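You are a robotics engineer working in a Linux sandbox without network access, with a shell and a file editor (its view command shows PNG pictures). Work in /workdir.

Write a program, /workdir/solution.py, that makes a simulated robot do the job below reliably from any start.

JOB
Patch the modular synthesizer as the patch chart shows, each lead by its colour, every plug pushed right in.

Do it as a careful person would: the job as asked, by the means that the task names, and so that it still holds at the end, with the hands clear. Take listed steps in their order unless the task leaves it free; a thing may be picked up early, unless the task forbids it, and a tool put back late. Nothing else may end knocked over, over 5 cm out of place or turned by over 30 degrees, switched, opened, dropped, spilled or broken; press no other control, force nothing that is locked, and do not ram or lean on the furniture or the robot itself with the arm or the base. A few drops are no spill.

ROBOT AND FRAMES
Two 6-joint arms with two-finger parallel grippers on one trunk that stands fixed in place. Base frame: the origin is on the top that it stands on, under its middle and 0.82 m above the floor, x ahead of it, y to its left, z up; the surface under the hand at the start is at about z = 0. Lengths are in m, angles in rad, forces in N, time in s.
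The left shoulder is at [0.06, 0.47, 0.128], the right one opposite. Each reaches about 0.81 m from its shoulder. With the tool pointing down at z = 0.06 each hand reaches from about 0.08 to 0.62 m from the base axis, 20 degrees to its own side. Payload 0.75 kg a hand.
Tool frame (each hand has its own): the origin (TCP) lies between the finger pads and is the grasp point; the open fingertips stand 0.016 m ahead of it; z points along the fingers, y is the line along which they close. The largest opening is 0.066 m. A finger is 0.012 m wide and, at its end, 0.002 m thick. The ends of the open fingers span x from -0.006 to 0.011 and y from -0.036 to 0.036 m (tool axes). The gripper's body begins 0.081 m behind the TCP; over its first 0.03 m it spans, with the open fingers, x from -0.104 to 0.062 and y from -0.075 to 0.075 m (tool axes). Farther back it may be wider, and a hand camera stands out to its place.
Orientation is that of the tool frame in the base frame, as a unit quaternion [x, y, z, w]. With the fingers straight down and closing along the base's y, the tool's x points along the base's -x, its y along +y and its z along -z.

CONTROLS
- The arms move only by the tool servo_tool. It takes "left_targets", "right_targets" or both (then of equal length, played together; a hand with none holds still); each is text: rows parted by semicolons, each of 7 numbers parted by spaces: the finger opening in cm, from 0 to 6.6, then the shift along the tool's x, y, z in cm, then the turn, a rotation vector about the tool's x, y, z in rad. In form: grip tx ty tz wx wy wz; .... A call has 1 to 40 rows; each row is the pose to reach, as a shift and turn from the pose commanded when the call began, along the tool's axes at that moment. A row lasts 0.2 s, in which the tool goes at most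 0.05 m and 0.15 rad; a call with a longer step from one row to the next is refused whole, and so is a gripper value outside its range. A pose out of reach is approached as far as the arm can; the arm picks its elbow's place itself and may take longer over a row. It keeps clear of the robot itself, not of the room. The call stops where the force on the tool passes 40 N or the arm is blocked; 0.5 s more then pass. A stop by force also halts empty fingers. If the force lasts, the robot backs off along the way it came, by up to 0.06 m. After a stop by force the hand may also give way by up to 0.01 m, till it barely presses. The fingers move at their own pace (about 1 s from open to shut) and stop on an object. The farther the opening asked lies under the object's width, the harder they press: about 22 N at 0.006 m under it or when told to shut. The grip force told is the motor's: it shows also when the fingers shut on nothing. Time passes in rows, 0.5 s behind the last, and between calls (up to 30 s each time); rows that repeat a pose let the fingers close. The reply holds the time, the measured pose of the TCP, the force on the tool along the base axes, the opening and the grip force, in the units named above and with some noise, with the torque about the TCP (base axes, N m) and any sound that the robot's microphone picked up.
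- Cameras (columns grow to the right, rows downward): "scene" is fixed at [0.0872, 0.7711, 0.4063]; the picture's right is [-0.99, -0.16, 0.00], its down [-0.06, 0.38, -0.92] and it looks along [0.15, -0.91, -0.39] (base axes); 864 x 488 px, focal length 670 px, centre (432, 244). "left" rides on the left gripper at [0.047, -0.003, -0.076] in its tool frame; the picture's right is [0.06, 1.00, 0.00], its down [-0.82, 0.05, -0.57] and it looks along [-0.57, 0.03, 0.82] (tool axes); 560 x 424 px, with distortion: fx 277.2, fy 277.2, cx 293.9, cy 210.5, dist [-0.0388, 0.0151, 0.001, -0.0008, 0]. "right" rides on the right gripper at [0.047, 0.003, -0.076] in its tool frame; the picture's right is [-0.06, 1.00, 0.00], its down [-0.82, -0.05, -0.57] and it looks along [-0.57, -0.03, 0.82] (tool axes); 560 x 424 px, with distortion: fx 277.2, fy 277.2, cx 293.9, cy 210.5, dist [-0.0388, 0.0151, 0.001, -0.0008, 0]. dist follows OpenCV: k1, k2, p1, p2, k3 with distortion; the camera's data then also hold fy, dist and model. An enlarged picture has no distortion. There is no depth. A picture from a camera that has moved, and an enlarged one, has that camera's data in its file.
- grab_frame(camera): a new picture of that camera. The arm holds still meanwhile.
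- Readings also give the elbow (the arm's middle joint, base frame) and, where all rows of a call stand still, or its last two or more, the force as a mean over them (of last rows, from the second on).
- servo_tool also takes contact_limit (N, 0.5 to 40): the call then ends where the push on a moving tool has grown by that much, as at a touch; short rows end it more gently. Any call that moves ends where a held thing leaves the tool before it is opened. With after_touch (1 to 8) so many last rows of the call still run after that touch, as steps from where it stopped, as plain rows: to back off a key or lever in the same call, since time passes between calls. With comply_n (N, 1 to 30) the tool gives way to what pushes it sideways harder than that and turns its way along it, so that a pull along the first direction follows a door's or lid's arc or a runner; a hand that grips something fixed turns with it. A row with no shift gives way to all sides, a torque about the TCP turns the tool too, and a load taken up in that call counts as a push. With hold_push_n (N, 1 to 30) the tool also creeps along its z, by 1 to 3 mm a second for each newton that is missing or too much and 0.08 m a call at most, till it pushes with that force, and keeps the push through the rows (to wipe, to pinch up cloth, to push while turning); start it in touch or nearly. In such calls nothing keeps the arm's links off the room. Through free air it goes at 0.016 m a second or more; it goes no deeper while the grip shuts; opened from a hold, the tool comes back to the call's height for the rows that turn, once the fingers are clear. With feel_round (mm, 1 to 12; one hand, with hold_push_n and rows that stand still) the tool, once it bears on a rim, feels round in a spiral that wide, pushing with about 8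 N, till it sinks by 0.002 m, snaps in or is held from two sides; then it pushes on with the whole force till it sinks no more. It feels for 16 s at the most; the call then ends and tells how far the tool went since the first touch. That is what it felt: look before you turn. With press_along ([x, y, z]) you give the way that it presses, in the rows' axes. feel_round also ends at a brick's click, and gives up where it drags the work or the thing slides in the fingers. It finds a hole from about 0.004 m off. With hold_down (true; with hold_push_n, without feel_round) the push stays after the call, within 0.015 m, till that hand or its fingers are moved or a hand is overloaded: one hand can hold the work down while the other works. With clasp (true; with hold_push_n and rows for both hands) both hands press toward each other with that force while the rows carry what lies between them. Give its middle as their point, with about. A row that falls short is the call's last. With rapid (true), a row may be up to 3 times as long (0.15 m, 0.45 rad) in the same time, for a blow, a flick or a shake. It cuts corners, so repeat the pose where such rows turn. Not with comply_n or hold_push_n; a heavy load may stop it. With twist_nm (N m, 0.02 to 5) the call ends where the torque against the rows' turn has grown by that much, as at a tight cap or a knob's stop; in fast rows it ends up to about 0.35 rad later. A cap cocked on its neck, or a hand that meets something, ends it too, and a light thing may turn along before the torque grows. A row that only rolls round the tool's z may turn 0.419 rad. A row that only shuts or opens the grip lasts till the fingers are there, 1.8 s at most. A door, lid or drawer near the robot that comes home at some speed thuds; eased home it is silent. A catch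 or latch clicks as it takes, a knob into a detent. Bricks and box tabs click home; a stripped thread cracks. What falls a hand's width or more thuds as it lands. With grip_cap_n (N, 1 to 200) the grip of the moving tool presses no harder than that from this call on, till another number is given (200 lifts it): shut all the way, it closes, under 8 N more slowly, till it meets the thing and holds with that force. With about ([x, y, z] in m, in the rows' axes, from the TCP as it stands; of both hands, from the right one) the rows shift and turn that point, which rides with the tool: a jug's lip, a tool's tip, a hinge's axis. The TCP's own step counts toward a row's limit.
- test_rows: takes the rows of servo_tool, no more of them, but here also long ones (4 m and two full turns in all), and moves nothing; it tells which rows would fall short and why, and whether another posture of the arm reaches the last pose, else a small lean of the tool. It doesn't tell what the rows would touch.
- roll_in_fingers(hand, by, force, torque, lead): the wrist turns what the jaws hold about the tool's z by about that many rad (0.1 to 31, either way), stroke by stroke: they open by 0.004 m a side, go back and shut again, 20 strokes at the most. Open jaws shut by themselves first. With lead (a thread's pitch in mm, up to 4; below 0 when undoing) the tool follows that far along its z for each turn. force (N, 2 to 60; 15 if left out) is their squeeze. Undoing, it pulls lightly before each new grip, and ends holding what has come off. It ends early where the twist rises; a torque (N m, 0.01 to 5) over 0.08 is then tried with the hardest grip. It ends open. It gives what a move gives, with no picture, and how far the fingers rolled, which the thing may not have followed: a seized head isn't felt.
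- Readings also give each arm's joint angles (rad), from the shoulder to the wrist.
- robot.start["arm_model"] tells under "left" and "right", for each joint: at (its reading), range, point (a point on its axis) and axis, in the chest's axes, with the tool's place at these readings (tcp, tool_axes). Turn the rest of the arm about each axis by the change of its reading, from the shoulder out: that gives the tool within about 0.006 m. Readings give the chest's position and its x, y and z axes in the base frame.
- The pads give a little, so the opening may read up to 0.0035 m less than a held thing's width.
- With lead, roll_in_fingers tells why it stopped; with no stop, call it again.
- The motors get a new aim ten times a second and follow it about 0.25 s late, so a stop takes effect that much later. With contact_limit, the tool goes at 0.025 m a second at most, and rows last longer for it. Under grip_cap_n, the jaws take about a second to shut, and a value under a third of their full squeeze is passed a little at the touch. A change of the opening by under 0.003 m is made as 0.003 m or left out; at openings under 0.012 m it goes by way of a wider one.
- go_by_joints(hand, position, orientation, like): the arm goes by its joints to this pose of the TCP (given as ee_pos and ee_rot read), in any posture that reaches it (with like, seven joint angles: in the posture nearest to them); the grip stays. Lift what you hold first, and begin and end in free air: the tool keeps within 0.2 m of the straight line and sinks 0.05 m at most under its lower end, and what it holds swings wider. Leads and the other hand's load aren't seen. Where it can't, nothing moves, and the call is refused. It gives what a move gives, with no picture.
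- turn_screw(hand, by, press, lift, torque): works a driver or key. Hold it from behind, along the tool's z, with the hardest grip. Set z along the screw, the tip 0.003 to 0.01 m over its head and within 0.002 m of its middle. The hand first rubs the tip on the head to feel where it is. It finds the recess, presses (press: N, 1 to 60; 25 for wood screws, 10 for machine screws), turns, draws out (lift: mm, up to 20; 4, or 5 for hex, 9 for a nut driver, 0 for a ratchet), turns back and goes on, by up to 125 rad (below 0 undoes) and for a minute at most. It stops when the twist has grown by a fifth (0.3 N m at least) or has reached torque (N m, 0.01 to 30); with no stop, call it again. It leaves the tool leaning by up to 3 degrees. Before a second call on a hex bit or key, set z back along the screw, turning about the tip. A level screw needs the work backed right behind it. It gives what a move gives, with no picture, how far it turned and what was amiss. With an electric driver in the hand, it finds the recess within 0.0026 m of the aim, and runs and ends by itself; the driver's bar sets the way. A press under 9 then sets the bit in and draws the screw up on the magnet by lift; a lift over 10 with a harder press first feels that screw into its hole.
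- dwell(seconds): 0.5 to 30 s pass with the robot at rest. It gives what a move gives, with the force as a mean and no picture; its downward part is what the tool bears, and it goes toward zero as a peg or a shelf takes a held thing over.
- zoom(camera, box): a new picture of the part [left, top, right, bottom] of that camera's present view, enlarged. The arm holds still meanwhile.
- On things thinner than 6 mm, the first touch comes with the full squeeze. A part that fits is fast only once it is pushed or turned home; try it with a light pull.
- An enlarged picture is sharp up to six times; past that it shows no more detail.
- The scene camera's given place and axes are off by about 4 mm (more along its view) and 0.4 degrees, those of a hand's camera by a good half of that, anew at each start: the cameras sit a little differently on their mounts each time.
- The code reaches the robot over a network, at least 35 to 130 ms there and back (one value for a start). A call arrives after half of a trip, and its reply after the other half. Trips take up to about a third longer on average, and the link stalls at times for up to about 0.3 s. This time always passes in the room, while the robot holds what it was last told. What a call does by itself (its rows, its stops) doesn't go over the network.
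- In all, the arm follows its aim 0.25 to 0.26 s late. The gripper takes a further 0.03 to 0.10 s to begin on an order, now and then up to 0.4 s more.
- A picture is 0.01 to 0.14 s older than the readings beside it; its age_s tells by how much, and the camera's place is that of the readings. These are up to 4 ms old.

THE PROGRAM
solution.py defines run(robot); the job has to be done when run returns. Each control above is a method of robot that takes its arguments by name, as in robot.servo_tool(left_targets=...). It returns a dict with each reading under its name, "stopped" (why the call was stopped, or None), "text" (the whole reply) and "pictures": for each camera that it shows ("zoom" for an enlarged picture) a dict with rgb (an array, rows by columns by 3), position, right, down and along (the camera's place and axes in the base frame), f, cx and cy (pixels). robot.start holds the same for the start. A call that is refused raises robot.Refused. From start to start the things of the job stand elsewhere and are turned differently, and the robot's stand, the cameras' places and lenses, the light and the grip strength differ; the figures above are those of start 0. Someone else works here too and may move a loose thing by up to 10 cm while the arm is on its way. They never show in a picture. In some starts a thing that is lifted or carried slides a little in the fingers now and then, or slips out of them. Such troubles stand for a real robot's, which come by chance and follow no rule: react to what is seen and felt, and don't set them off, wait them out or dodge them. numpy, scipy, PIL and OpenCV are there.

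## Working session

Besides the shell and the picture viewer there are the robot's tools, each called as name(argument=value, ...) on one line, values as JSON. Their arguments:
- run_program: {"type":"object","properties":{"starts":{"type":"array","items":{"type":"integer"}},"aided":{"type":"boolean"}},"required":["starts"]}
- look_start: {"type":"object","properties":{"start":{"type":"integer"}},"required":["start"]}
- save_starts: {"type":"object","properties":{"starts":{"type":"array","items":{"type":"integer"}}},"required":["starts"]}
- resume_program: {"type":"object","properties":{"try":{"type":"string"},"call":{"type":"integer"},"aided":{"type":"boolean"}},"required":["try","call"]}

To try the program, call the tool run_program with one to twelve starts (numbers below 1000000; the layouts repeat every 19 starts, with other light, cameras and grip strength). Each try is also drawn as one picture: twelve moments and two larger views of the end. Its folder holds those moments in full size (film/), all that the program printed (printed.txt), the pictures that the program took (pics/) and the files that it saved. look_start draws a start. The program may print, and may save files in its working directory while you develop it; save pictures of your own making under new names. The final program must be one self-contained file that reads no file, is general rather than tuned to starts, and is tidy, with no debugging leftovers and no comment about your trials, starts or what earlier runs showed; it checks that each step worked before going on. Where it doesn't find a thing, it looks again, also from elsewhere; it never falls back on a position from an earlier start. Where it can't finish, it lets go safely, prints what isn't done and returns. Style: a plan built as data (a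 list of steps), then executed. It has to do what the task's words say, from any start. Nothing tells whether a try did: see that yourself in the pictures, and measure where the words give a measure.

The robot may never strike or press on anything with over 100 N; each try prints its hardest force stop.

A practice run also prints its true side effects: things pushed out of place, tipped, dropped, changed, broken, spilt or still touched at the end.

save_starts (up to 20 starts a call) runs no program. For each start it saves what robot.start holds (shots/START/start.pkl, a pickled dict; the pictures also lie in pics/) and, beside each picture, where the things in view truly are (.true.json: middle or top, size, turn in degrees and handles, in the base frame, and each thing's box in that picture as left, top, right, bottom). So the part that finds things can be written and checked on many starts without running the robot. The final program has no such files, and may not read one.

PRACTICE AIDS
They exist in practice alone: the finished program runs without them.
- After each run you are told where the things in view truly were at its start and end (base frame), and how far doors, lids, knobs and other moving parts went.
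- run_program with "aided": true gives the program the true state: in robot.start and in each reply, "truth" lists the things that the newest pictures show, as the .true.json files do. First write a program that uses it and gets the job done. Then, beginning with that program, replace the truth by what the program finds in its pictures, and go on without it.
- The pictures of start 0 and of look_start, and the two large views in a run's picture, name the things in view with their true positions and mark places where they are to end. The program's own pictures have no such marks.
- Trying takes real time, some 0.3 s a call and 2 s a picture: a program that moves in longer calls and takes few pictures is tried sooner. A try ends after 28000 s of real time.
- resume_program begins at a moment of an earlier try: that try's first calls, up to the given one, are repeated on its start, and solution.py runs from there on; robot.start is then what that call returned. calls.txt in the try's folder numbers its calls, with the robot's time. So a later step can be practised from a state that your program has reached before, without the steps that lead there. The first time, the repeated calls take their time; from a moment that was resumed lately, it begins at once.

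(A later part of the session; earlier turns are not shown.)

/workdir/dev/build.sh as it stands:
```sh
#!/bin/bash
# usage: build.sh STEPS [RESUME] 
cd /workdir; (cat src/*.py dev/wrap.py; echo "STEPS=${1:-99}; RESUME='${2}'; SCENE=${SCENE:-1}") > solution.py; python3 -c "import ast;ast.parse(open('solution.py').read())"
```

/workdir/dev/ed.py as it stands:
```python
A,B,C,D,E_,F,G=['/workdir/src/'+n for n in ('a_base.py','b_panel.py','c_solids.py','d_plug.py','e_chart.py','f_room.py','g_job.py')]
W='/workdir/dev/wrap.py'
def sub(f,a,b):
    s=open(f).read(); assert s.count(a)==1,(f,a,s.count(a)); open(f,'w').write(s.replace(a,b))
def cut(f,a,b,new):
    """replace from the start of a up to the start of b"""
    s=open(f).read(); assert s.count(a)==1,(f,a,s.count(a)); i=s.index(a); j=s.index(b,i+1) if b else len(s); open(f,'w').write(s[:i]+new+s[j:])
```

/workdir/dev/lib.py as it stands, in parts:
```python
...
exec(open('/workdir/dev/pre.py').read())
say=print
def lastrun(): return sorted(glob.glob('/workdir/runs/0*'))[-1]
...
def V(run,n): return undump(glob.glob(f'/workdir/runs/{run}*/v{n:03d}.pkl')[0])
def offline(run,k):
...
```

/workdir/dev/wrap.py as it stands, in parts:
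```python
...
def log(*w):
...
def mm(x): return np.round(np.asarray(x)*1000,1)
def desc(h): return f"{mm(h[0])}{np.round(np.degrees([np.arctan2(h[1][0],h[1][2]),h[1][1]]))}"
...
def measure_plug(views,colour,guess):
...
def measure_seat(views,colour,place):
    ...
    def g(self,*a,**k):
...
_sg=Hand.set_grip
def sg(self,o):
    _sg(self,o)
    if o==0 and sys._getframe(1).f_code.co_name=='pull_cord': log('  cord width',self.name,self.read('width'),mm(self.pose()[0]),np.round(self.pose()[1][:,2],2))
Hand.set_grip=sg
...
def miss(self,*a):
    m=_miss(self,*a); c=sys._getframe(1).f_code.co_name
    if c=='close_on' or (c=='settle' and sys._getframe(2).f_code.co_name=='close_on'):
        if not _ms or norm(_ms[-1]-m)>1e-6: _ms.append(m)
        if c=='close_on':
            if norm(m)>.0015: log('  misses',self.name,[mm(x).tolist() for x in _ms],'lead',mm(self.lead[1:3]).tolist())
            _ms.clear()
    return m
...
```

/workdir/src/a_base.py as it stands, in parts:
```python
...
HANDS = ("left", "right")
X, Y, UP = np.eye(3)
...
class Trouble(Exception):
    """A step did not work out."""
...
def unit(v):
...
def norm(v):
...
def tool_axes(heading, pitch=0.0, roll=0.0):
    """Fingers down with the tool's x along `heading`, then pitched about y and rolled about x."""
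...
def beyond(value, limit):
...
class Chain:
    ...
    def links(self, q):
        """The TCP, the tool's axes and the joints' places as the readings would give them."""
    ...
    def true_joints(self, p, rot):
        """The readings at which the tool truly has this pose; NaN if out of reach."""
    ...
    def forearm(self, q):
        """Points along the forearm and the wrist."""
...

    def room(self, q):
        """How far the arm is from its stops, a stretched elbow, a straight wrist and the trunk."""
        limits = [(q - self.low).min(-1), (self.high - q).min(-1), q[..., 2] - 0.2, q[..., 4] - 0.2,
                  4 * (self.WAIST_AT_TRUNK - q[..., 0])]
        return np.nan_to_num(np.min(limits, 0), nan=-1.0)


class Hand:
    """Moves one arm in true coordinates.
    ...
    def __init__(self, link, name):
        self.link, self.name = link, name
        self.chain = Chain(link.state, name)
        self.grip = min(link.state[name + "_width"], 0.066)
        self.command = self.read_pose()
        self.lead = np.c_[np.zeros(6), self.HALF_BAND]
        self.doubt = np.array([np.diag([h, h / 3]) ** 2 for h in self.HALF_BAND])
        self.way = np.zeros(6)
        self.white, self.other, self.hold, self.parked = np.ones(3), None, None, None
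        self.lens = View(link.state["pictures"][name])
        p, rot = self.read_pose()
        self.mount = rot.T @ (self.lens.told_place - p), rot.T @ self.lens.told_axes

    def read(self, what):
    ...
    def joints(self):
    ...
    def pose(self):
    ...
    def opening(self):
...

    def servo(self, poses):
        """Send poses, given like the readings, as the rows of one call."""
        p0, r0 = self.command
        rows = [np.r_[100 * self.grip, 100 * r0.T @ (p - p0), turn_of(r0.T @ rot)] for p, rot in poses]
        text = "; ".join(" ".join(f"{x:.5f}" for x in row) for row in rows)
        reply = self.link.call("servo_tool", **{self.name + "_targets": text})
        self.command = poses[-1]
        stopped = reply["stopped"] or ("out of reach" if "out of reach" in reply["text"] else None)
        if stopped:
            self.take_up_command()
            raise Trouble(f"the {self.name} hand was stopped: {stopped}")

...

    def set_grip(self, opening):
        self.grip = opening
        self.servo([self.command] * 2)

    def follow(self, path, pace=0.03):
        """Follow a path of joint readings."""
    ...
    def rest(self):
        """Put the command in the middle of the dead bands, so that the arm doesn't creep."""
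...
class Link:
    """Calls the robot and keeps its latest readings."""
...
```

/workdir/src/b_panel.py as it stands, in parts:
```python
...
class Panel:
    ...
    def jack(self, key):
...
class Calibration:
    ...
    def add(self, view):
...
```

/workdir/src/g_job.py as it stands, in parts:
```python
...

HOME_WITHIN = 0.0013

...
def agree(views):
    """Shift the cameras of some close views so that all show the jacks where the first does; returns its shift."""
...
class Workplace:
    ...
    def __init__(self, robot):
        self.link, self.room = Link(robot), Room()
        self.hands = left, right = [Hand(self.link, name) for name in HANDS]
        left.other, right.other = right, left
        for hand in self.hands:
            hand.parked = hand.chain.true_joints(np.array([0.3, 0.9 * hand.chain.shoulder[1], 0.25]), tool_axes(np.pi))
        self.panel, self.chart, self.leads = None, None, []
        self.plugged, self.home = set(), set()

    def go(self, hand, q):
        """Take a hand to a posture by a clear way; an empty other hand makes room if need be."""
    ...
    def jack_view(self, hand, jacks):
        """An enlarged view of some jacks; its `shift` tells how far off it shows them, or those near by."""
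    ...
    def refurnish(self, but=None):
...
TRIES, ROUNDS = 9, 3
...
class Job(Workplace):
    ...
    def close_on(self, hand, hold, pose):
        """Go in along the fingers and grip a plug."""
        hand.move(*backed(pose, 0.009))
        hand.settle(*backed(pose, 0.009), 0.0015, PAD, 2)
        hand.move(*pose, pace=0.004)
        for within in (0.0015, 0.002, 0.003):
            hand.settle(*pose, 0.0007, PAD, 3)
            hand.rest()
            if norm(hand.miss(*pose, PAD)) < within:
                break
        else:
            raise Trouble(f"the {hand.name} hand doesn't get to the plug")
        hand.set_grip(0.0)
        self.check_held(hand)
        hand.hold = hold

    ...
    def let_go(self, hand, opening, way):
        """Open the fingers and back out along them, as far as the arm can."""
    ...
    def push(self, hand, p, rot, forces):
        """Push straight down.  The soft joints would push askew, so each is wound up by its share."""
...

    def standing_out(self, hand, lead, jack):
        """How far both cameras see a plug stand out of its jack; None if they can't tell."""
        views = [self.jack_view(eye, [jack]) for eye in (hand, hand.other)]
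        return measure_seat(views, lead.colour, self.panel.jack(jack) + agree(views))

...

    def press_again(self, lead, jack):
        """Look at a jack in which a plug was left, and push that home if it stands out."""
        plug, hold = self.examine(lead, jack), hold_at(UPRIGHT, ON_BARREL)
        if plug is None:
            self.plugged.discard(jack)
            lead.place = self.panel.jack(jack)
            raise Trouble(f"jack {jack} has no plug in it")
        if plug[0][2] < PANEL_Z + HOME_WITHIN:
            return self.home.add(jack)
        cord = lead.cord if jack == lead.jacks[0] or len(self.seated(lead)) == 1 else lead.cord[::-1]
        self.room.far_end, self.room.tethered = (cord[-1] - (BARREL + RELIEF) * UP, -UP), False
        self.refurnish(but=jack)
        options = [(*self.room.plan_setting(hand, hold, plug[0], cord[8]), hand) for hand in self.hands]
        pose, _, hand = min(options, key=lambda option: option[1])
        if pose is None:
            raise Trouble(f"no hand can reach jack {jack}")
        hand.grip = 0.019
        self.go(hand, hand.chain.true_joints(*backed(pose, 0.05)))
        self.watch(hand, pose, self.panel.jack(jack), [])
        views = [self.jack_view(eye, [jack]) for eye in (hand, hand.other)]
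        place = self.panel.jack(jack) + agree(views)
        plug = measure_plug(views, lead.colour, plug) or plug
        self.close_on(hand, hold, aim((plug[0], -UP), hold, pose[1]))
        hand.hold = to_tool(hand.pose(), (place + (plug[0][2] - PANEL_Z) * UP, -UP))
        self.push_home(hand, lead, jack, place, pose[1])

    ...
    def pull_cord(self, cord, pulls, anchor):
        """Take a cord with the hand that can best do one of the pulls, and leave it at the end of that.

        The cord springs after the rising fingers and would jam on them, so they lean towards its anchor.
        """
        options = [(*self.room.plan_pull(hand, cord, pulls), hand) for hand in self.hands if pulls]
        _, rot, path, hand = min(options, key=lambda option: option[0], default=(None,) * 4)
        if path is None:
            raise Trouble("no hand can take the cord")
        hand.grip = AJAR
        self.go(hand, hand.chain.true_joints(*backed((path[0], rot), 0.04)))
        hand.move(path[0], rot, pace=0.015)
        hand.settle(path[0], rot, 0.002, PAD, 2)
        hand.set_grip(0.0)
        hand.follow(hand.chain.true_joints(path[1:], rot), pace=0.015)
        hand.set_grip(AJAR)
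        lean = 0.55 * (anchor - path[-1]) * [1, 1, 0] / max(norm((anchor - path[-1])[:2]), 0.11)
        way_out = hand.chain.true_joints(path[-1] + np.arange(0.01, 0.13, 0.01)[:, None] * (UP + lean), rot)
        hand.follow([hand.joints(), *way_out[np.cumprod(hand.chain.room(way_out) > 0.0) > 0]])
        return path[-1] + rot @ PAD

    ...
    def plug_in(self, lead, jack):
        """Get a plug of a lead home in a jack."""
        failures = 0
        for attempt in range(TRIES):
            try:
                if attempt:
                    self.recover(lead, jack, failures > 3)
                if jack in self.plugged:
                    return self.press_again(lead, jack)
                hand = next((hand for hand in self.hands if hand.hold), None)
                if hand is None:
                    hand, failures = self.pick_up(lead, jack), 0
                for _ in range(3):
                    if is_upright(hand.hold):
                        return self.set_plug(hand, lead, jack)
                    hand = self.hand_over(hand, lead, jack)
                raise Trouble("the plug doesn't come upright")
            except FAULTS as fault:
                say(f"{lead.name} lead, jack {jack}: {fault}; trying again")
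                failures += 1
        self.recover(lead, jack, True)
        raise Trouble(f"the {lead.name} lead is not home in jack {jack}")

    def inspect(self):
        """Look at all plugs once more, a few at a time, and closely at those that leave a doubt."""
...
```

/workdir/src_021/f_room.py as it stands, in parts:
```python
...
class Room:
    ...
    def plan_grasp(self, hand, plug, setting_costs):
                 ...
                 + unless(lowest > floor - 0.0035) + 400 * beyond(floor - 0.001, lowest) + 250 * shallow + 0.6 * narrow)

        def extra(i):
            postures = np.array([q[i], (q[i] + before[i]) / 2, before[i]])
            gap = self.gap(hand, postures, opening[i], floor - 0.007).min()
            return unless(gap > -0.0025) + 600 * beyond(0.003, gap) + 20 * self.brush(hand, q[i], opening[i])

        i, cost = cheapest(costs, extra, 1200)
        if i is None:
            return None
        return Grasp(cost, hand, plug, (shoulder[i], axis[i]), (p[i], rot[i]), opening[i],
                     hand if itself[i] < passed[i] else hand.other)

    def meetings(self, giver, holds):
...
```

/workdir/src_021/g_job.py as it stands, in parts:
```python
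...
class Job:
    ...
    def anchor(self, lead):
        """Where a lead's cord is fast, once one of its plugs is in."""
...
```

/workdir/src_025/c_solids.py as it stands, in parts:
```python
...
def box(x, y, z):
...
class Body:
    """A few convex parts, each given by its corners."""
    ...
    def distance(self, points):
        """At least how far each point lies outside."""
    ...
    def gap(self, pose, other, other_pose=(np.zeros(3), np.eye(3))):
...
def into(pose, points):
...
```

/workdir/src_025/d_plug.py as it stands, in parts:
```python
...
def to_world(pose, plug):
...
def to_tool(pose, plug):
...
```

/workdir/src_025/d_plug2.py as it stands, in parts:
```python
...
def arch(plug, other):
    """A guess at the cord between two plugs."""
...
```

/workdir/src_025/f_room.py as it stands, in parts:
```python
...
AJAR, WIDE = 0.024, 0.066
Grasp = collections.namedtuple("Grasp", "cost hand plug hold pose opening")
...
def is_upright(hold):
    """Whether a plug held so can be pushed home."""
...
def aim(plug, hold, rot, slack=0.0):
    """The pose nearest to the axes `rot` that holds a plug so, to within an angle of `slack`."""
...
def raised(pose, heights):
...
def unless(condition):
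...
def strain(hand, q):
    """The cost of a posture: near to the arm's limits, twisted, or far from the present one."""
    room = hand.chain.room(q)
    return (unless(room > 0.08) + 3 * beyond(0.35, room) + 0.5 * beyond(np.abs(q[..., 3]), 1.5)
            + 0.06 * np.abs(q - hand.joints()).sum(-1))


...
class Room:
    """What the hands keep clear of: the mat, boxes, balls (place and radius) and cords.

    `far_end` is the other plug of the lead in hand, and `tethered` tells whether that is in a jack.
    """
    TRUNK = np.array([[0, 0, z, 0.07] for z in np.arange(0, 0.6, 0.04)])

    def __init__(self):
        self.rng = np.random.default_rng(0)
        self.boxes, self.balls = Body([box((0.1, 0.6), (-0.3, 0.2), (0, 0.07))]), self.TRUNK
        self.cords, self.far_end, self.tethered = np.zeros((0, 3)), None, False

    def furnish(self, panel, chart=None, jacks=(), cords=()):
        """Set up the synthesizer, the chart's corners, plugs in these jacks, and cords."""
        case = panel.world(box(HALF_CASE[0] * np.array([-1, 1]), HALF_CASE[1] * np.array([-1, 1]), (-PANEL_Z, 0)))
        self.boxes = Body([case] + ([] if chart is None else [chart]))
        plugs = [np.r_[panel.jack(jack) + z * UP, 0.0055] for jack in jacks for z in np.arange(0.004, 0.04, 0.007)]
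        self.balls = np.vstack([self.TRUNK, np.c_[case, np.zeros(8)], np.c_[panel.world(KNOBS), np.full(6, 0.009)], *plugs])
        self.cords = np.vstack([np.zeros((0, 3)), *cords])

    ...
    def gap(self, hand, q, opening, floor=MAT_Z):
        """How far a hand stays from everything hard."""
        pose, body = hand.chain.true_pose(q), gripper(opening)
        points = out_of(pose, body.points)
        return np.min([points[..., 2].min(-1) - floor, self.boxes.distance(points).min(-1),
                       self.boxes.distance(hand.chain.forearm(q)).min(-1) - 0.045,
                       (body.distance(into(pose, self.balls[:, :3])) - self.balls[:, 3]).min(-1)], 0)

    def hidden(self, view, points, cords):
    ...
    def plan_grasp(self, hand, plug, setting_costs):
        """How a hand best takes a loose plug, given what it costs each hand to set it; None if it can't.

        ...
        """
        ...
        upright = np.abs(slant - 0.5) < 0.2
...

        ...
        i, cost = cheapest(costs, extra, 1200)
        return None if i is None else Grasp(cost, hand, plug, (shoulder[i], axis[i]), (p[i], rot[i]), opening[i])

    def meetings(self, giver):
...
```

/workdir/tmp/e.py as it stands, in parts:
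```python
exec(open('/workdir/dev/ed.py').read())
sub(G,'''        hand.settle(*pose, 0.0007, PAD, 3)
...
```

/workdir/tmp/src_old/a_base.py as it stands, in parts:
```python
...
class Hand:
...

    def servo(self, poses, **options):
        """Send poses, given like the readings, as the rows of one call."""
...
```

View /workdir/tmp/m.png

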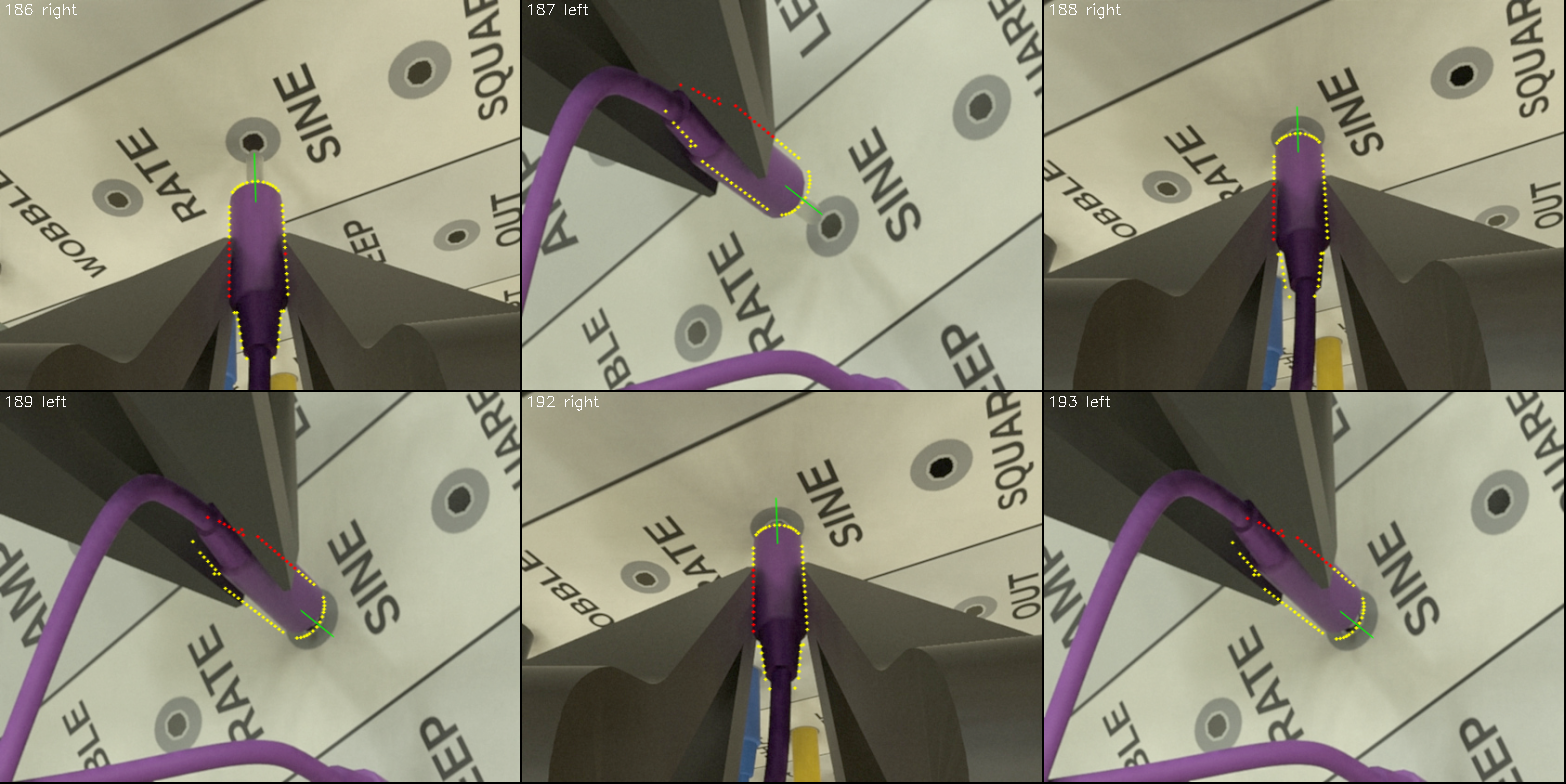

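```bash
cd /workdir; cat > tmp/t5.py <<'EOF'
exec(open('/workdir/dev/lib.py').read())
np.set_printoptions(precision=3,suppress=True,linewidth=220)
for run,pairs in (('027_start31',[(188,189),(190,191),(192,193),(194,195),(203,204),(205,206),(207,208),(98,99),(100,101),(157,158),(174,175),(300,301)]),('027_start25',[(68,69),(70,71),(86,87),(33,34)])):
    for ns in pairs:
        vs=[V(run,n) for n in ns]; place=vs[0].guess[0]; h=vs[0].fit[0][2]-place[2]
        p=measure_plug(vs,vs[0].colour,(place+h*UP,-UP)); x=unit(vs[0].tool_axes[:2,0]); y=np.array([-x[1],x[0]])
        print(run,ns,round(h*1000,1),None if p is None else (np.round(1000*np.r_[(p[0]-place)[:2]@x,(p[0]-place)[:2]@y,(p[0]-place)[2]],1),'tilt',np.round(np.degrees([p[1][:2]@x,p[1][:2]@y]),1),'hold',desc(to_tool((vs[0].tcp,vs[0].tool_axes),p))))
EOF
sed -i 's/^say=print/say=print\ndef mm(x): return np.round(np.asarray(x)*1000,1)\ndef desc(h): return f"{mm(h[0])}{np.round(np.degrees([np.arctan2(h[1][0],h[1][2]),h[1][1]]))}"/' dev/lib.py; python3 tmp/t5.py
```

```text
027_start31 (188, 189) 4.4 (array([ 0.7, -0.2,  4.5]), 'tilt', array([0.2, 0.7]), 'hold', '[ 9.9 -0.7 28.8][26. -1.]')
027_start31 (190, 191) 4.3 (array([ 1. , -0. ,  4.6]), 'tilt', array([-0. , -0.3]), 'hold', '[ 9.5 -0.4 28.8][26.  0.]')
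027_start31 (192, 193) 4.5 (array([ 1. , -0.1,  4.6]), 'tilt', array([ 0.2, -0.1]), 'hold', '[ 9.2 -0.4 28.7][26.  0.]')
027_start31 (194, 195) 5.5 (array([-0.2, -0. ,  5.5]), 'tilt', array([ 1.3, -0.4]), 'hold', '[ 7.  -3.1 70. ][27.  0.]')
027_start31 (203, 204) 3.8 (array([ 0.3, -0.1,  3.8]), 'tilt', array([ 7.7, -0.2]), 'hold', '[ 8.3 -0.4 24. ][33.  0.]')
027_start31 (205, 206) 1.8 (array([ 0.5, -0. ,  1.6]), 'tilt', array([ 2.2, -0.2]), 'hold', '[ 7.5 -0.4 24.6][28.  0.]')
027_start31 (207, 208) 1.2 (array([0.7, 0. , 1.1]), 'tilt', array([ 3.6, -0.1]), 'hold', '[ 7.4 -0.5 24.5][29. -0.]')
027_start31 (98, 99) 1.1 (array([ 0.5, -0. ,  1.1]), 'tilt', array([-1.3, -0.1]), 'hold', '[ 6.4 -0.6 23.8][25. -0.]')
027_start31 (100, 101) 1.3 (array([0. , 0. , 1.3]), 'tilt', array([-0.7,  0.1]), 'hold', '[ 4.7 -0.1 66.3][26. -1.]')
027_start31 (157, 158) -0.4 (array([ 0.2, -0.2, -0.3]), 'tilt', array([-0.6,  0.4]), 'hold', '[ 9.5 -0.5 22.9][25. -1.]')
027_start31 (174, 175) -0.4 (array([ 0.5, -0.1, -0.3]), 'tilt', array([-0.5,  0.2]), 'hold', '[ 9.  -0.4 24.2][27.  0.]')
027_start31 (300, 301) -0.4 (array([ 0.2,  0. , -0.3]), 'tilt', array([-0.8,  0.3]), 'hold', '[ 9.1 -0.5 23.3][25. -0.]')
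027_start25 (68, 69) 1.0 (array([-0. ,  0.2,  0.9]), 'tilt', array([ 0.4, -0.1]), 'hold', '[10.5  0.2 22.6][25. -0.]')
027_start25 (70, 71) 1.0 (array([-0. ,  0.1,  1. ]), 'tilt', array([ 0.4, -0.4]), 'hold', '[11.6 -0.6 65.4][25. -0.]')
027_start25 (86, 87) -0.4 (array([ 0.6,  0. , -0.5]), 'tilt', array([ 1. , -0.4]), 'hold', '[ 8.7  0.2 23.6][27.  0.]')
027_start25 (33, 34) -0.2 (array([ 0.1, -0. , -0.3]), 'tilt', array([ 2.9, -0.3]), 'hold', '[11.8  0.6 21.4][29.  0.]')
```

```bash
cd /workdir; cp -r src src_027; cat > tmp/e1.py <<'EOF'
exec(open('/workdir/dev/ed.py').read())
# self clearance
sub(A,'''    def room(self, q):
        """How far the arm is from its stops''','''    def upper_arm(self, q):
        elbow = self.links(q)[2][2]
        return np.stack([self.shoulder + s * (elbow - self.shoulder) for s in np.linspace(0.15, 0.9, 6)], -2)

    def room(self, q):
        """How far the arm is from its stops''')
sub(F,'''    TRUNK = np.array([[0, 0, z, 0.07] for z in np.arange(0, 0.6, 0.04)])

    def __init__(self):
        self.rng = np.random.default_rng(0)
        self.boxes, self.balls = Body([box((0.1, 0.6), (-0.3, 0.2), (0, 0.07))]), self.TRUNK
''','''
    def __init__(self, shoulders):
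        self.rng = np.random.default_rng(0)
        self.robot = np.array([[0, 0, z, 0.07] for z in np.arange(0, 0.6, 0.04)]
                              + [[x, y, z, 0.093] for x, y, _ in shoulders for z in (0, 0.04, 0.08, 0.12)])
        self.boxes, self.balls = Body([box((0.1, 0.6), (-0.3, 0.2), (0, 0.07))]), self.robot
''')
sub(F,'np.vstack([self.TRUNK, np.c_[case','np.vstack([self.robot, np.c_[case')
sub(F,'''    """What the hands keep clear of: the mat, boxes, balls (place and radius) and cords.''','''    """What the hands keep clear of: the mat, boxes, balls (place and radius), cords and the robot itself.''')
sub(F,'''                       self.boxes.distance(hand.chain.forearm(q)).min(-1) - 0.045,
''','''                       self.boxes.distance(hand.chain.forearm(q)).min(-1) - 0.045,
                       body.distance(into(pose, hand.chain.upper_arm(q))).min(-1) - 0.05,
''')
sub(G,'''        self.link, self.room = Link(robot), Room()
        self.hands = left, right = [Hand(self.link, name) for name in HANDS]
''','''        self.link = Link(robot)
        self.hands = left, right = [Hand(self.link, name) for name in HANDS]
        self.room = Room([hand.chain.shoulder for hand in self.hands])
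''')
# balked
sub(A,'''        self.white, self.other, self.hold, self.parked = np.ones(3), None, None, None
''','''        self.white, self.other, self.hold, self.parked = np.ones(3), None, None, None
        self.balked = []
''')
sub(F,'''    """The cost of a posture: near to the arm's limits, twisted, or far from the present one."""
    room = hand.chain.room(q)
    return (unless(room > 0.08) + 3 * beyond(0.35, room) + 0.5 * beyond(np.abs(q[..., 3]), 1.5)
            + 0.06 * np.abs(q - hand.joints()).sum(-1))''','''    """The cost of a posture: near to the arm's limits, twisted, far from the present one, or like one that failed."""
    room = hand.chain.room(q)
    return (unless(room > 0.08) + 3 * beyond(0.35, room) + 0.5 * beyond(np.abs(q[..., 3]), 1.5)
            + 0.06 * np.abs(q - hand.joints()).sum(-1) + sum(3 * beyond(0.5, norm(q - other)) for other in hand.balked))''')
sub(G,'''        failures = 0
        for attempt in range(TRIES):
            try:
''','''        failures = 0
        for hand in self.hands:
            hand.balked = []
        for attempt in range(TRIES):
            try:
''')
sub(G,'''                failures += 1
''','''                failures += 1
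                for hand in self.hands:
                    if hand.grip < WIDE:
                        hand.balked.append(hand.joints())
''')
# close_on
sub(G,'for within in (0.0015, 0.002, 0.003):','for within in (0.0015, 0.0015, 0.002, 0.0025, 0.003, 0.003):')
sub(F,'''        return None if i is None else Grasp(cost, hand, plug, (shoulder[i], axis[i]), (p[i], rot[i]), opening[i])
''','''        if i is None:
            return None
        lift = beyond(floor - 0.0005, lowest[i])
        return Grasp(cost, hand, plug, (shoulder[i] - lift * UP @ rot[i] * [1, 0, 1], axis[i]), raised((p[i], rot[i]), lift), opening[i])
''')
# grip cap
sub(A,'''    def servo(self, poses):''','''    def servo(self, poses, **options):''')
sub(A,'''**{self.name + "_targets": text})''','''**{self.name + "_targets": text}, **options)''')
sub(A,'''    def set_grip(self, opening):
        self.grip = opening
        self.servo([self.command] * 2)
''','''    def set_grip(self, opening, force=200):
        """Open or shut the fingers, which press no harder than `force`."""
        self.grip = opening
        self.servo([self.command] * 2, grip_cap_n=force)
''')
sub(G,'''        hand.set_grip(0.0)
        hand.follow(hand.chain.true_joints(path[1:], rot), pace=0.015)''','''        hand.set_grip(0.0, force=2)
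        hand.follow(hand.chain.true_joints(path[1:], rot), pace=0.015)''')
sub(G,'''        The cord springs after the rising fingers and would jam on them, so they lean towards its anchor.
''','''        The grip is light, so that a cord drawn taut slips through it and doesn't drag the synthesizer.
        The cord springs after the rising fingers and would jam on them, so they lean towards its anchor.
''')
# seat
sub(G,'HOME_WITHIN = 0.0013','HOME_WITHIN = 0.0007')
cut(G,'    def standing_out(self','    def press_again(','''    def standing(self, hand, lead, jack):
        """How far both cameras see a plug stand out of its jack (None if they can't tell), and its pose."""
        views = [self.jack_view(eye, [jack]) for eye in (hand, hand.other)]
        place = self.panel.jack(jack) + agree(views)
        height = measure_seat(views, lead.colour, place)
        upright = place + (height or 0.0) * UP, -UP
        plug = measure_plug(views, lead.colour, upright) if (height or 0.0) > HOME_WITHIN else None
        return height, place, plug or upright

    def push_home(self, hand, lead, jack, place, rot):
        """Push a plug that is in its jack until it is seen to be home, and let it go."""
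        self.plugged.add(jack)
        if lead.cord is None:
            lead.cord = arch((place, -UP), self.room.far_end)
        for forces in ((2, 5, 8, 10, 12, 14, 15), (5, 9, 12, 15, 17), (6, 10, 14, 17, 20), (6, 10, 14, 17, 20)):
            self.push(hand, *aim((place, -UP), hand.hold, rot, 0.02), forces)
            hand.rest()
            height, place, plug = self.standing(hand, lead, jack)
            if height is None or height < HOME_WITHIN:
                break
            hand.hold = to_tool(hand.pose(), plug)
            if not is_upright(hand.hold):
                break
        self.let_go(hand, 0.019, 0.04)
        self.refurnish()
        height, _, _ = self.standing(hand, lead, jack)
        if height is None or height > HOME_WITHIN:
            raise Trouble(f"the {lead.name} plug is not seen to be home in jack {jack}")
        self.home.add(jack)

''')
sub(G,'(None if they can\'t tell), and its pose."""','(None if they can\'t tell), where, and its pose."""')
sub(W,'''def sg(self,o):
    _sg(self,o)''','''def sg(self,o,**k):
    _sg(self,o,**k)''')
sub(W,"self.read('width'),mm(self.pose()[0]),np.round(self.pose()[1][:,2],2))","self.read('width'),self.read('grasp_force'),mm(self.pose()[0]),np.round(self.pose()[1][:,2],2))\n    if o>0 and sys._getframe(1).f_code.co_name=='pull_cord': log('  cord end',w0)")
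sub(W,"    _sg(self,o,**k)","    w0=(self.read('width'),self.read('grasp_force')); _sg(self,o,**k)")
sub(W,"if norm(m)>.0015: log('  misses',self.name,[mm(x).tolist() for x in _ms],'lead',mm(self.lead[1:3]).tolist())","if norm(m)>.0015: log('  miss',self.name,mm(m))")
EOF
python3 tmp/e1.py; grep -n "set_grip" src/*.py; grep -n "TRUNK" src/*.py; grep -h " seat " runs/02[5-7]*/log.txt | grep -c . ; python3 - <<'EOF'
import glob,re,numpy as np
a=[];e=[]
for f in sorted(glob.glob('/workdir/runs/02[5-7]*/log.txt')):
    mode=None
    for l in open(f):
        if '] inspect' in l: mode='i'
        elif '] examine' in l: mode='e'
        elif re.search(r'\] \w',l): mode=None
        if ' seat ' in l and mode:
            x=l.split()[-1]; (a if mode=='i' else e).append(np.nan if x=='None' else float(x))
print(np.sort(a)); print(e)
EOF
```

```text
src/a_base.py:326:    def set_grip(self, opening, force=200):
src/g_job.py:325:        hand.set_grip(0.0)
src/g_job.py:335:        hand.set_grip(opening)
src/g_job.py:546:        hand.set_grip(0.0, force=2)
src/g_job.py:548:        hand.set_grip(AJAR)
src/a_base.py:168:    WAIST_AT_TRUNK = 1.335
src/a_base.py:252:                  4 * (self.WAIST_AT_TRUNK - q[..., 0])]
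287
[-0.4 -0.4 -0.4 -0.4 -0.3 -0.3 -0.3 -0.2 -0.1]
[]
```

```bash
cd /workdir; python3 - <<'EOF'
import glob,re,numpy as np
for f in sorted(glob.glob('/workdir/runs/02[5-7]*/log.txt')):
    L=open(f).read().split('\n'); k=[i for i,l in enumerate(L) if 'inspect' in l]
    if k: print(f[14:25],' '.join((l.split()[3][0]+l.split()[-1]) if ' seat ' in l else '|EX|' if 'examine' in l else '' for l in L[k[0]:]))
    else: print(f,'none')
EOF
sed -n 524,530p runs/027_start25/log.txt | cut -c1-100
```

```text
025_start24  r0.0 r0.2 y0.3 b0.2 y-0.1 b0.7 g-0.1 p0.3 o0.2 g-0.3 p-0.1 o0.1  
025_start26  r0.7 r0.2 y0.6 b0.2 y0.3 b-0.2 g-0.4 p-0.6 o1.5 o0.9 g0.0 p-0.4 o1.2  
026_start26  r2.5 r-0.4 y0.4 b-0.2 r-0.1 y3.6 b-0.1 g-0.4 p-0.1 o-0.4 y1.0 g0.5 p-0.0 o0.6  
027_start22  r0.2 r-0.1 y-0.4 b-0.2 y-0.3 b0.1 g-0.2 p-0.3 o-0.1 g-0.2 p-0.3 o-0.2  
027_start25  r0.8 r-0.2 y-0.3 b-0.2 y0.8 b0.0 g0.9 p-0.3 o-0.1 g-0.3 p0.7 o1.3 o1.3 o1.2  
027_start30  r0.4 r-0.3 b0.9 y-0.3 b0.5 g-0.2 p-0.1 o-0.3 g-0.2 p-0.2 o0.2                           y-0.5 y-0.4             r-0.3 r-0.3 y-0.3 b0.3 y-0.4 b0.4 g-0.4 p-0.2 o-0.1 g-0.0 p-0.3 o0.2  
027_start31  r-0.4 r-0.4 y-0.4 b0.3 y-0.3 b0.5 g0.1 p0.7 o0.3 g-0.4 p1.4 o0.1 p1.4 p1.4 |EX| p1.5    |EX| p1.7    p-0.4 p-0.1             r-0.4 r-0.1 y-0.2 b0.6 y0.1 b-0.2 g0.5 p-0.2 o1.4 o0.5 g-0.3 p-0.1 o0.2  
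[1567 2530s]  trace red [267,268,269,270] 2 0.19 zmax 106.4 mid [481. 68. 79.]
[1567 2530s]  trace purple [267,268,269,270] 2 0.02 zmax 111.7 mid [447. -54. 66.]
[1570 2536s]  trace red [267,268,269,270,271] 2 -0.02 zmax 105.5 mid [412. 60. 84.]
[1570 2536s]  trace purple [267,268,269,270,271] 2 0.04 zmax 111.7 mid [446. -52. 67.]
[1570 2536s] tidy
[1570 2536s] inspect
[1577 2552s]  seat red [272,273] 0.8
```

```bash
cd /workdir; dev/build.sh 99; cat > tmp/t6.py <<'EOF'
exec(open('/workdir/dev/lib.py').read())
import time
job=offline('027_start30',3)
for l in job.leads:
    for p in l.loose:
        t=time.time(); r=[job.room.plan_grasp(h,p,{'left':1,'right':1}) for h in job.hands]
        print(l.name,mm(p[0]),[g and (round(g.cost,1),desc(g.hold),round(float(norm(to_world(g.pose,g.hold)[0]-p[0])),4)) for g in r],round(time.time()-t,1))
for h in job.hands: print(job.room.gap(h,h.parked,WIDE), job.room.gap(h,h.joints(),WIDE))
EOF
python3 tmp/t6.py
```

```text
yellow [ 214.6 -331.2   17.3] [None, (np.float64(3.4), '[15.9  0.  14.9][75.  0.]', 0.0)] 0.1
blue [356.9  27.1  13.1] [(np.float64(2.4), '[11.6  0.   9.5][-75.   0.]', 0.0), (np.float64(3.5), '[-5.2  0.  11.5][90.  0.]', 0.0)] 0.1
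blue [313.1  27.6  13.9] [(np.float64(2.3), '[-5.2  0.  11.5][90.  0.]', 0.0), (np.float64(2.2), '[-5.2  0.  11.5][90.  0.]', 0.0)] 0.0
green [ 355.4 -365.5   18.8] [None, (np.float64(2.1), '[-5.2  0.  11.5][90.  0.]', 0.0)] 0.0
green [ 312.4 -364.2   14.7] [None, (np.float64(2.4), '[11.5  0.   9.3][-75.   0.]', 0.0)] 0.0
purple [449.3  27.6  11.7] [(np.float64(2.8), '[-9.3  0.  14.9][-75.   0.]', 0.0), (np.float64(4.0), '[-4.4  0.  16.8][105.   0.]', 0.0)] 0.0
purple [405.1  27.   11.9] [(np.float64(2.6), '[16.3  0.  11.5][90.  0.]', 0.0), (np.float64(3.6), '[-5.1  0.  12.6][90.  0.]', 0.0)] 0.0
orange [ 447.3 -365.    15.6] [None, (np.float64(2.1), '[-5.2  0.  11.5][90.  0.]', 0.0)] 0.0
orange [ 404.2 -364.6   14.7] [None, (np.float64(2.0), '[-5.2  0.  11.5][90.  0.]', 0.0)] 0.0
0.11142387339819862 0.10662630007495133
0.1118947097407045 0.0561639294907226
```

run_program(starts=[8,9,13,14])

```text
start 8: the program ran to its end; ended at 2484 s after 1494 calls; force stops 0; side effects: none; picture: runs/029_start8/film.png
truly, at the start (base frame, m): red patch lead middle [0.253, 0.202, 0.01]; red plug middle [0.228, 0.109, 0.013], turned 91.0 degrees; yellow patch lead middle [0.236, -0.394, 0.01]; yellow plug middle [0.217, -0.3, 0.013], turned 108.0 degrees; yellow plug middle [0.261, -0.301, 0.013], turned 128.0 degrees; blue patch lead middle [0.345, 0.199, 0.01]; blue plug middle [0.32, 0.106, 0.013], turned 148.0 degrees; blue plug middle [0.364, 0.105, 0.013], turned 43.0 degrees; green patch lead middle [0.328, -0.397, 0.01]; green plug middle [0.309, -0.303, 0.013], turned 91.0 degrees; green plug middle [0.353, -0.304, 0.013], turned 101.0 degrees; purple patch lead middle [0.437, 0.197, 0.01]; purple plug middle [0.412, 0.104, 0.013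], turned 95.0 degrees; purple plug middle [0.456, 0.102, 0.013], turned 136.0 degrees; orange patch lead middle [0.42, -0.4, 0.01]; orange plug middle [0.401, -0.305, 0.013], turned 106.0 degrees
truly, at the end (base frame, m): red patch lead middle [0.336, 0.045, 0.099]; red plug middle [0.337, -0.027, 0.064], turned 144.0 degrees; red plug middle [0.339, 0.021, 0.064], turned -143.0 degrees; yellow patch lead middle [0.371, -0.021, 0.118]; yellow plug middle [0.336, -0.075, 0.064], turned -10.0 degrees; yellow plug middle [0.305, 0.022, 0.064], turned 47.0 degrees; blue patch lead middle [0.326, -0.064, 0.088]; blue plug middle [0.334, -0.123, 0.064], turned -15.0 degrees; blue plug middle [0.269, -0.025, 0.064], turned 46.0 degrees; green patch lead middle [0.338, -0.158, 0.125]; green plug middle [0.298, -0.218, 0.064], turned -18.0 degrees; green plug middle [0.302, -0.074, 0.064], turned -125.0 degrees; purple patch lead middle [0.34, -0.123, 0.118]; purple plug middle [0.299, -0.17, 0.064], turned -146.0 degrees; purple plug middle [0.3, -0.122, 0.064], turned -171.0 degrees; orange patch lead middle [0.342, -0.157, 0.122]
undone []

start 9: the program ran to its end; ended at 2652 s after 1581 calls; force stops 0; side effects: none; picture: runs/029_start9/film.png
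truly, at the start (base frame, m): red patch lead middle [0.199, 0.265, 0.01]; red plug middle [0.178, 0.17, 0.013], turned 97.0 degrees; red plug middle [0.222, 0.171, 0.013], turned 55.0 degrees; yellow patch lead middle [0.207, -0.332, 0.01]; yellow plug middle [0.184, -0.239, 0.013], turned 109.0 degrees; yellow plug middle [0.228, -0.238, 0.013], turned 129.0 degrees; blue patch lead middle [0.291, 0.266, 0.01]; blue plug middle [0.27, 0.172, 0.013], turned 149.0 degrees; blue plug middle [0.314, 0.172, 0.013], turned 48.0 degrees; green patch lead middle [0.299, -0.331, 0.01]; green plug middle [0.276, -0.237, 0.013], turned 95.0 degrees; green plug middle [0.32, -0.237, 0.013], turned 101.0 degrees; purple patch lead middle [0.383, 0.267, 0.01]; purple plug middle [0.362, 0.173, 0.013], turned 100.0 degrees; purple plug middle [0.406, 0.174, 0.013], turned 141.0 degrees; orange patch lead middle [0.391, -0.33, 0.01]
truly, at the end (base frame, m): red patch lead middle [0.346, 0.052, 0.101]; red plug middle [0.294, 0.039, 0.064], turned 89.0 degrees; red plug middle [0.293, 0.087, 0.064], turned 25.0 degrees; yellow patch lead middle [0.321, 0.05, 0.114]; yellow plug middle [0.259, 0.087, 0.064], turned 52.0 degrees; yellow plug middle [0.294, -0.009, 0.064], turned 92.0 degrees; blue patch lead middle [0.298, -0.002, 0.127]; blue plug middle [0.295, -0.057, 0.064], turned 69.0 degrees; blue plug middle [0.226, 0.038, 0.064], turned -164.0 degrees; green patch lead middle [0.269, -0.083, 0.133]; green plug middle [0.26, -0.009, 0.064], turned 41.0 degrees; green plug middle [0.262, -0.153, 0.064], turned -149.0 degrees; purple patch lead middle [0.307, -0.061, 0.102]; purple plug middle [0.262, -0.105, 0.064], turned -100.0 degrees; purple plug middle [0.261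, -0.057, 0.064], turned 128.0 degrees; orange patch lead middle [0.301, -0.098, 0.114]
yellow lead, jack (0, 1): the left hand finds no clear way; trying again
yellow lead, jack (0, 1): no hand can take the cord; trying again
blue lead, jack (3, 0): the left hand was stopped: stopped in row 1 (left hand): the held thing left the tool; the commanded pose is now the measured one; trying again
undone []

start 13: the program ran to its end; ended at 3189 s after 1827 calls; force stops 0; side effects: none; picture: runs/029_start13/film.png
truly, at the start (base frame, m): red patch lead middle [0.255, 0.226, 0.01]; red plug middle [0.233, 0.132, 0.013], turned 94.0 degrees; red plug middle [0.277, 0.132, 0.013], turned 55.0 degrees; yellow patch lead middle [0.258, -0.371, 0.01]; yellow plug middle [0.235, -0.277, 0.013], turned 107.0 degrees; yellow plug middle [0.279, -0.277, 0.013], turned 131.0 degrees; blue patch lead middle [0.346, 0.226, 0.01]; blue plug middle [0.325, 0.133, 0.013], turned 149.0 degrees; blue plug middle [0.369, 0.133, 0.013], turned 48.0 degrees; green patch lead middle [0.35, -0.37, 0.01]; green plug middle [0.327, -0.276, 0.013], turned 96.0 degrees; green plug middle [0.371, -0.276, 0.013], turned 102.0 degrees; purple patch lead middle [0.438, 0.227, 0.01]; purple plug middle [0.417, 0.133, 0.013], turned 98.0 degrees; purple plug middle [0.461, 0.133, 0.013], turned 139.0 degrees; orange patch lead middle [0.442, -0.37, 0.01]
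truly, at the end (base frame, m): red patch lead middle [0.387, 0.048, 0.09]; red plug middle [0.347, 0.0, 0.064], turned 155.0 degrees; red plug middle [0.346, 0.048, 0.064], turned -6.0 degrees; yellow patch lead middle [0.377, 0.008, 0.11]; yellow plug middle [0.312, 0.048, 0.064], turned 56.0 degrees; yellow plug middle [0.347, -0.048, 0.064], turned 1.0 degrees; blue patch lead middle [0.317, -0.038, 0.081]; blue plug middle [0.279, 0.0, 0.064], turned -37.0 degrees; blue plug middle [0.347, -0.096, 0.065], turned 128.0 degrees; green patch lead middle [0.343, -0.117, 0.13]; green plug middle [0.313, -0.048, 0.064], turned -78.0 degrees; green plug middle [0.314, -0.192, 0.064], turned -3.0 degrees; purple patch lead middle [0.359, -0.126, 0.102]; purple plug middle [0.313, -0.096, 0.064], turned 162.0 degrees; purple plug middle [0.314, -0.144, 0.064], turned 51.0 degrees; orange patch lead middle [0.344, -0.121, 0.119]
blue lead, jack (3, 0): the right hand has no plug in its fingers; trying again
blue lead, jack (3, 0): the right hand was stopped: out of reach; trying again
blue lead: the right hand was stopped: stopped in row 13 (right hand): the held thing left the tool; the commanded pose is now the measured one
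purple lead, jack (4, 1): no hand can take the cord; trying again
purple lead, jack (4, 1): no hand can take the cord; trying again
purple lead, jack (4, 1): no hand can take the cord; trying again
purple lead, jack (4, 1): no hand can take the cord; trying again
blue lead: the right hand was stopped: stopped in row 11 (right hand): the held thing left the tool; the commanded pose is now the measured one
blue lead: no hand can take the cord
blue lead, jack (1, 2): the blue plug is not seen to be home in jack (1, 2); trying again
undone []

start 14: the program ran to its end; ended at 2243 s after 1388 calls; force stops 0; side effects: none; picture: runs/029_start14/film.png
truly, at the start (base frame, m): red patch lead middle [0.242, 0.236, 0.01]; red plug middle [0.222, 0.141, 0.013], turned 96.0 degrees; red plug middle [0.266, 0.142, 0.013], turned 55.0 degrees; yellow patch lead middle [0.253, -0.361, 0.01]; yellow plug middle [0.229, -0.268, 0.013], turned 109.0 degrees; yellow plug middle [0.273, -0.267, 0.013], turned 130.0 degrees; blue patch lead middle [0.334, 0.237, 0.01]; blue plug middle [0.314, 0.143, 0.013], turned 151.0 degrees; blue plug middle [0.358, 0.144, 0.013], turned 47.0 degrees; green patch lead middle [0.345, -0.359, 0.01]; green plug middle [0.321, -0.266, 0.013], turned 96.0 degrees; green plug middle [0.365, -0.265, 0.013], turned 98.0 degrees; purple patch lead middle [0.426, 0.239, 0.01]; purple plug middle [0.406, 0.145, 0.013], turned 99.0 degrees; purple plug middle [0.45, 0.146, 0.013], turned 139.0 degrees; orange patch lead middle [0.437, -0.358, 0.01]
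truly, at the end (base frame, m): red patch lead middle [0.379, 0.062, 0.108]; red plug middle [0.336, 0.059, 0.064], turned -145.0 degrees; red plug middle [0.337, 0.011, 0.064], turned 26.0 degrees; yellow patch lead middle [0.354, 0.029, 0.112]; yellow plug middle [0.338, -0.037, 0.064], turned -3.0 degrees; yellow plug middle [0.303, 0.058, 0.064], turned 173.0 degrees; blue patch lead middle [0.344, -0.012, 0.114]; blue plug middle [0.269, 0.01, 0.064], turned 142.0 degrees; blue plug middle [0.339, -0.085, 0.064], turned -98.0 degrees; green patch lead middle [0.337, -0.107, 0.131]; green plug middle [0.304, -0.038, 0.064], turned -92.0 degrees; green plug middle [0.307, -0.182, 0.064], turned -46.0 degrees; purple patch lead middle [0.349, -0.094, 0.096]; purple plug middle [0.305, -0.086, 0.064], turned 54.0 degrees; purple plug middle [0.306, -0.134, 0.064], turned 117.0 degrees; orange patch lead middle [0.34, -0.127, 0.11]
yellow lead, jack (2, 0): the plug has shifted in the fingers; trying again
yellow lead, jack (0, 1): the left hand was stopped: out of reach; trying again
undone []
```

```bash
cd /workdir; for s in 8 9 13 14; do echo == $s; grep -E "cord width|cord end|REPLY|dress|pull_free" runs/029_start$s/log.txt | cut -c1-170; done; grep -E "seat blue" runs/029_start13/log.txt | tr '\n' ' '
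```

```text
== 8
[462 728s] dress yellow
[466 738s]  cord width right 0.0022 10.9 [355.2 -50.5 209.8] [-0.14 0.42 -0.9 ]
[468 744s]  cord end (0.0026,10.6)
[1182 1910s] dress orange
[1186 1921s]  cord width right 0.003 2.6 [ 344.5 -180.5 182.3] [ 0.2  0.54 -0.81]
[1188 1926s]  cord end (0.003,3.1)
== 9
[249 372s] dress red
[254 384s]  cord width left 0.0022 17.7 [312.2 52.3 220.8] [ 0.18 -0.11 -0.98]
[256 390s]  cord end (0.0022,17.2)
[425 707s] pull_free yellow
[697 1158s] REPLY stopped in row 1 (left hand): the held thing left the tool; the commanded pose is now the measured one ['stopped in row 1 (left hand): the held thing le
[790 1328s] dress blue
[794 1339s]  cord width right 0.0025 11.3 [208.3 -81.1 155.4] [ 0.04 0.26 -0.97]
[797 1346s]  cord end (0.0025,10.7)
[815 1378s] dress yellow
[820 1391s]  cord width left 0.0031 7.5 [365.3 60.6 159.7] [ 0.21 0.07 -0.98]
[822 1395s]  cord end (0.0031,3.8)
[1024 1699s] dress blue
[1028 1710s]  cord width right 0.0019 15.0 [343.1 -0.6 160.1] [-0.18 0.33 -0.93]
[1030 1716s]  cord end (0.0019,14.6)
[1286 2134s] dress blue
[1290 2145s]  cord width right 0.0031 3.6 [338.9  9. 162.2] [-0.22 0.35 -0.91]
[1292 2150s]  cord end (0.0031,4.4)
[1310 2181s] dress orange
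[1316 2193s]  cord width right 0.0031 3.9 [ 341.3 -114.7 158.1] [-0.24 0.1 -0.97]
[1318 2197s]  cord end (0.0031,3.9)
== 13
[457 765s] dress yellow
[462 780s]  cord width left 0.0026 15.7 [394.9 26. 179.3] [-0.02 -0.27 -0.96]
[464 785s]  cord end (0.003,16.0)
[654 1087s] REPLY None ['right hand out of reach,approached as far as the arm can: row 6 (row 6: joint 6 at its end (1 is at the shoulder); short by 0.003 m and 0.07 rad)
[721 1192s] dress blue
[728 1212s]  cord width right 0.003 3.6 [376.8 -79. 101.8] [-0.2  0.14 -0.97]
[729 1215s] REPLY stopped in row 13 (right hand): the held thing left the tool; the commanded pose is now the measured one ['stopped in row 13 (right hand): the held thin
[855 1433s] pull_free purple
[877 1483s] pull_free purple
[910 1568s] pull_free purple
[943 1650s] pull_free purple
[1056 1845s] dress blue
[1063 1864s]  cord width right 0.003 3.5 [369.5 -76.1 117.2] [-0.06 -0.04 -1. ]
[1064 1867s] REPLY stopped in row 11 (right hand): the held thing left the tool; the commanded pose is now the measured one ['stopped in row 11 (right hand): the held thi
[1288 2212s] dress orange
[1292 2223s]  cord width right 0.002 17.0 [ 349.4 -130.5 189.7] [-0.2  0.1 -0.97]
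[1294 2229s]  cord end (0.002,17.6)
[1312 2259s] dress blue
== 14
[464 730s] REPLY None ["left hand out of reach,approached as far as the arm can: row 1 (row 1: the arm would meet the robot's body; short by 0.007 m and 0.017 rad)"]
[858 1375s] dress purple
[863 1389s]  cord width right 0.0031 3.9 [283.2 -59.2 97.5] [ 0.22 0.34 -0.92]
[866 1396s]  cord end (0.0031,3.7)
[570 952s]  seat blue [105,106] 1.0 [578 960s]  seat blue [107,108] 0.9 [586 967s]  seat blue [109,110] 0.5 [591 971s]  seat blue [111,112] 0.6 [701 1156s]  seat blue [127,128] -0.4 [706 1160s]  seat blue [129,130] -0.5 [1562 2690s]  seat blue [276,277] 3.1 [1566 2698s]  seat blue [276,277,278] 2.9 [1571 2712s]  seat blue [276,277,278,279] 3.0 [1577 2721s]  seat blue [280,281] 4.6 [1583 2732s]  seat blue [282,283] 0.6 [1603 2778s]  seat blue [287,288] 3.8 [1624 2808s]  seat blue [291,292] 2.6 [1632 2816s]  seat blue [293,294] 2.6 [1640 2823s]  seat blue [295,296] 2.5 [1648 2831s]  seat blue [297,298] 2.7 [1653 2835s]  seat blue [299,300] 2.9 [1681 2900s]  seat blue [306,307] 0.1 [1706 2952s]  seat blue [313,314] 3.0 [1710 2961s]  seat blue [313,314,315] 3.0 [1714 2969s]  seat blue [313,314,315,316] 2.9 [1720 2980s]  seat blue [317,318] 3.8 [1729 3002s]  seat blue [319,320] 0.4 [1743 3034s]  seat blue [323,324] 0.9 [1771 3077s]  seat blue [327,328] 2.2 [1779 3085s]  seat blue [329,330] -0.6 [1784 3089s]  seat blue [331,332] -0.2 [1808 3146s]  seat blue [338,339] 0.2 [1815 3160s]  seat blue [340,341] 0.4 
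```

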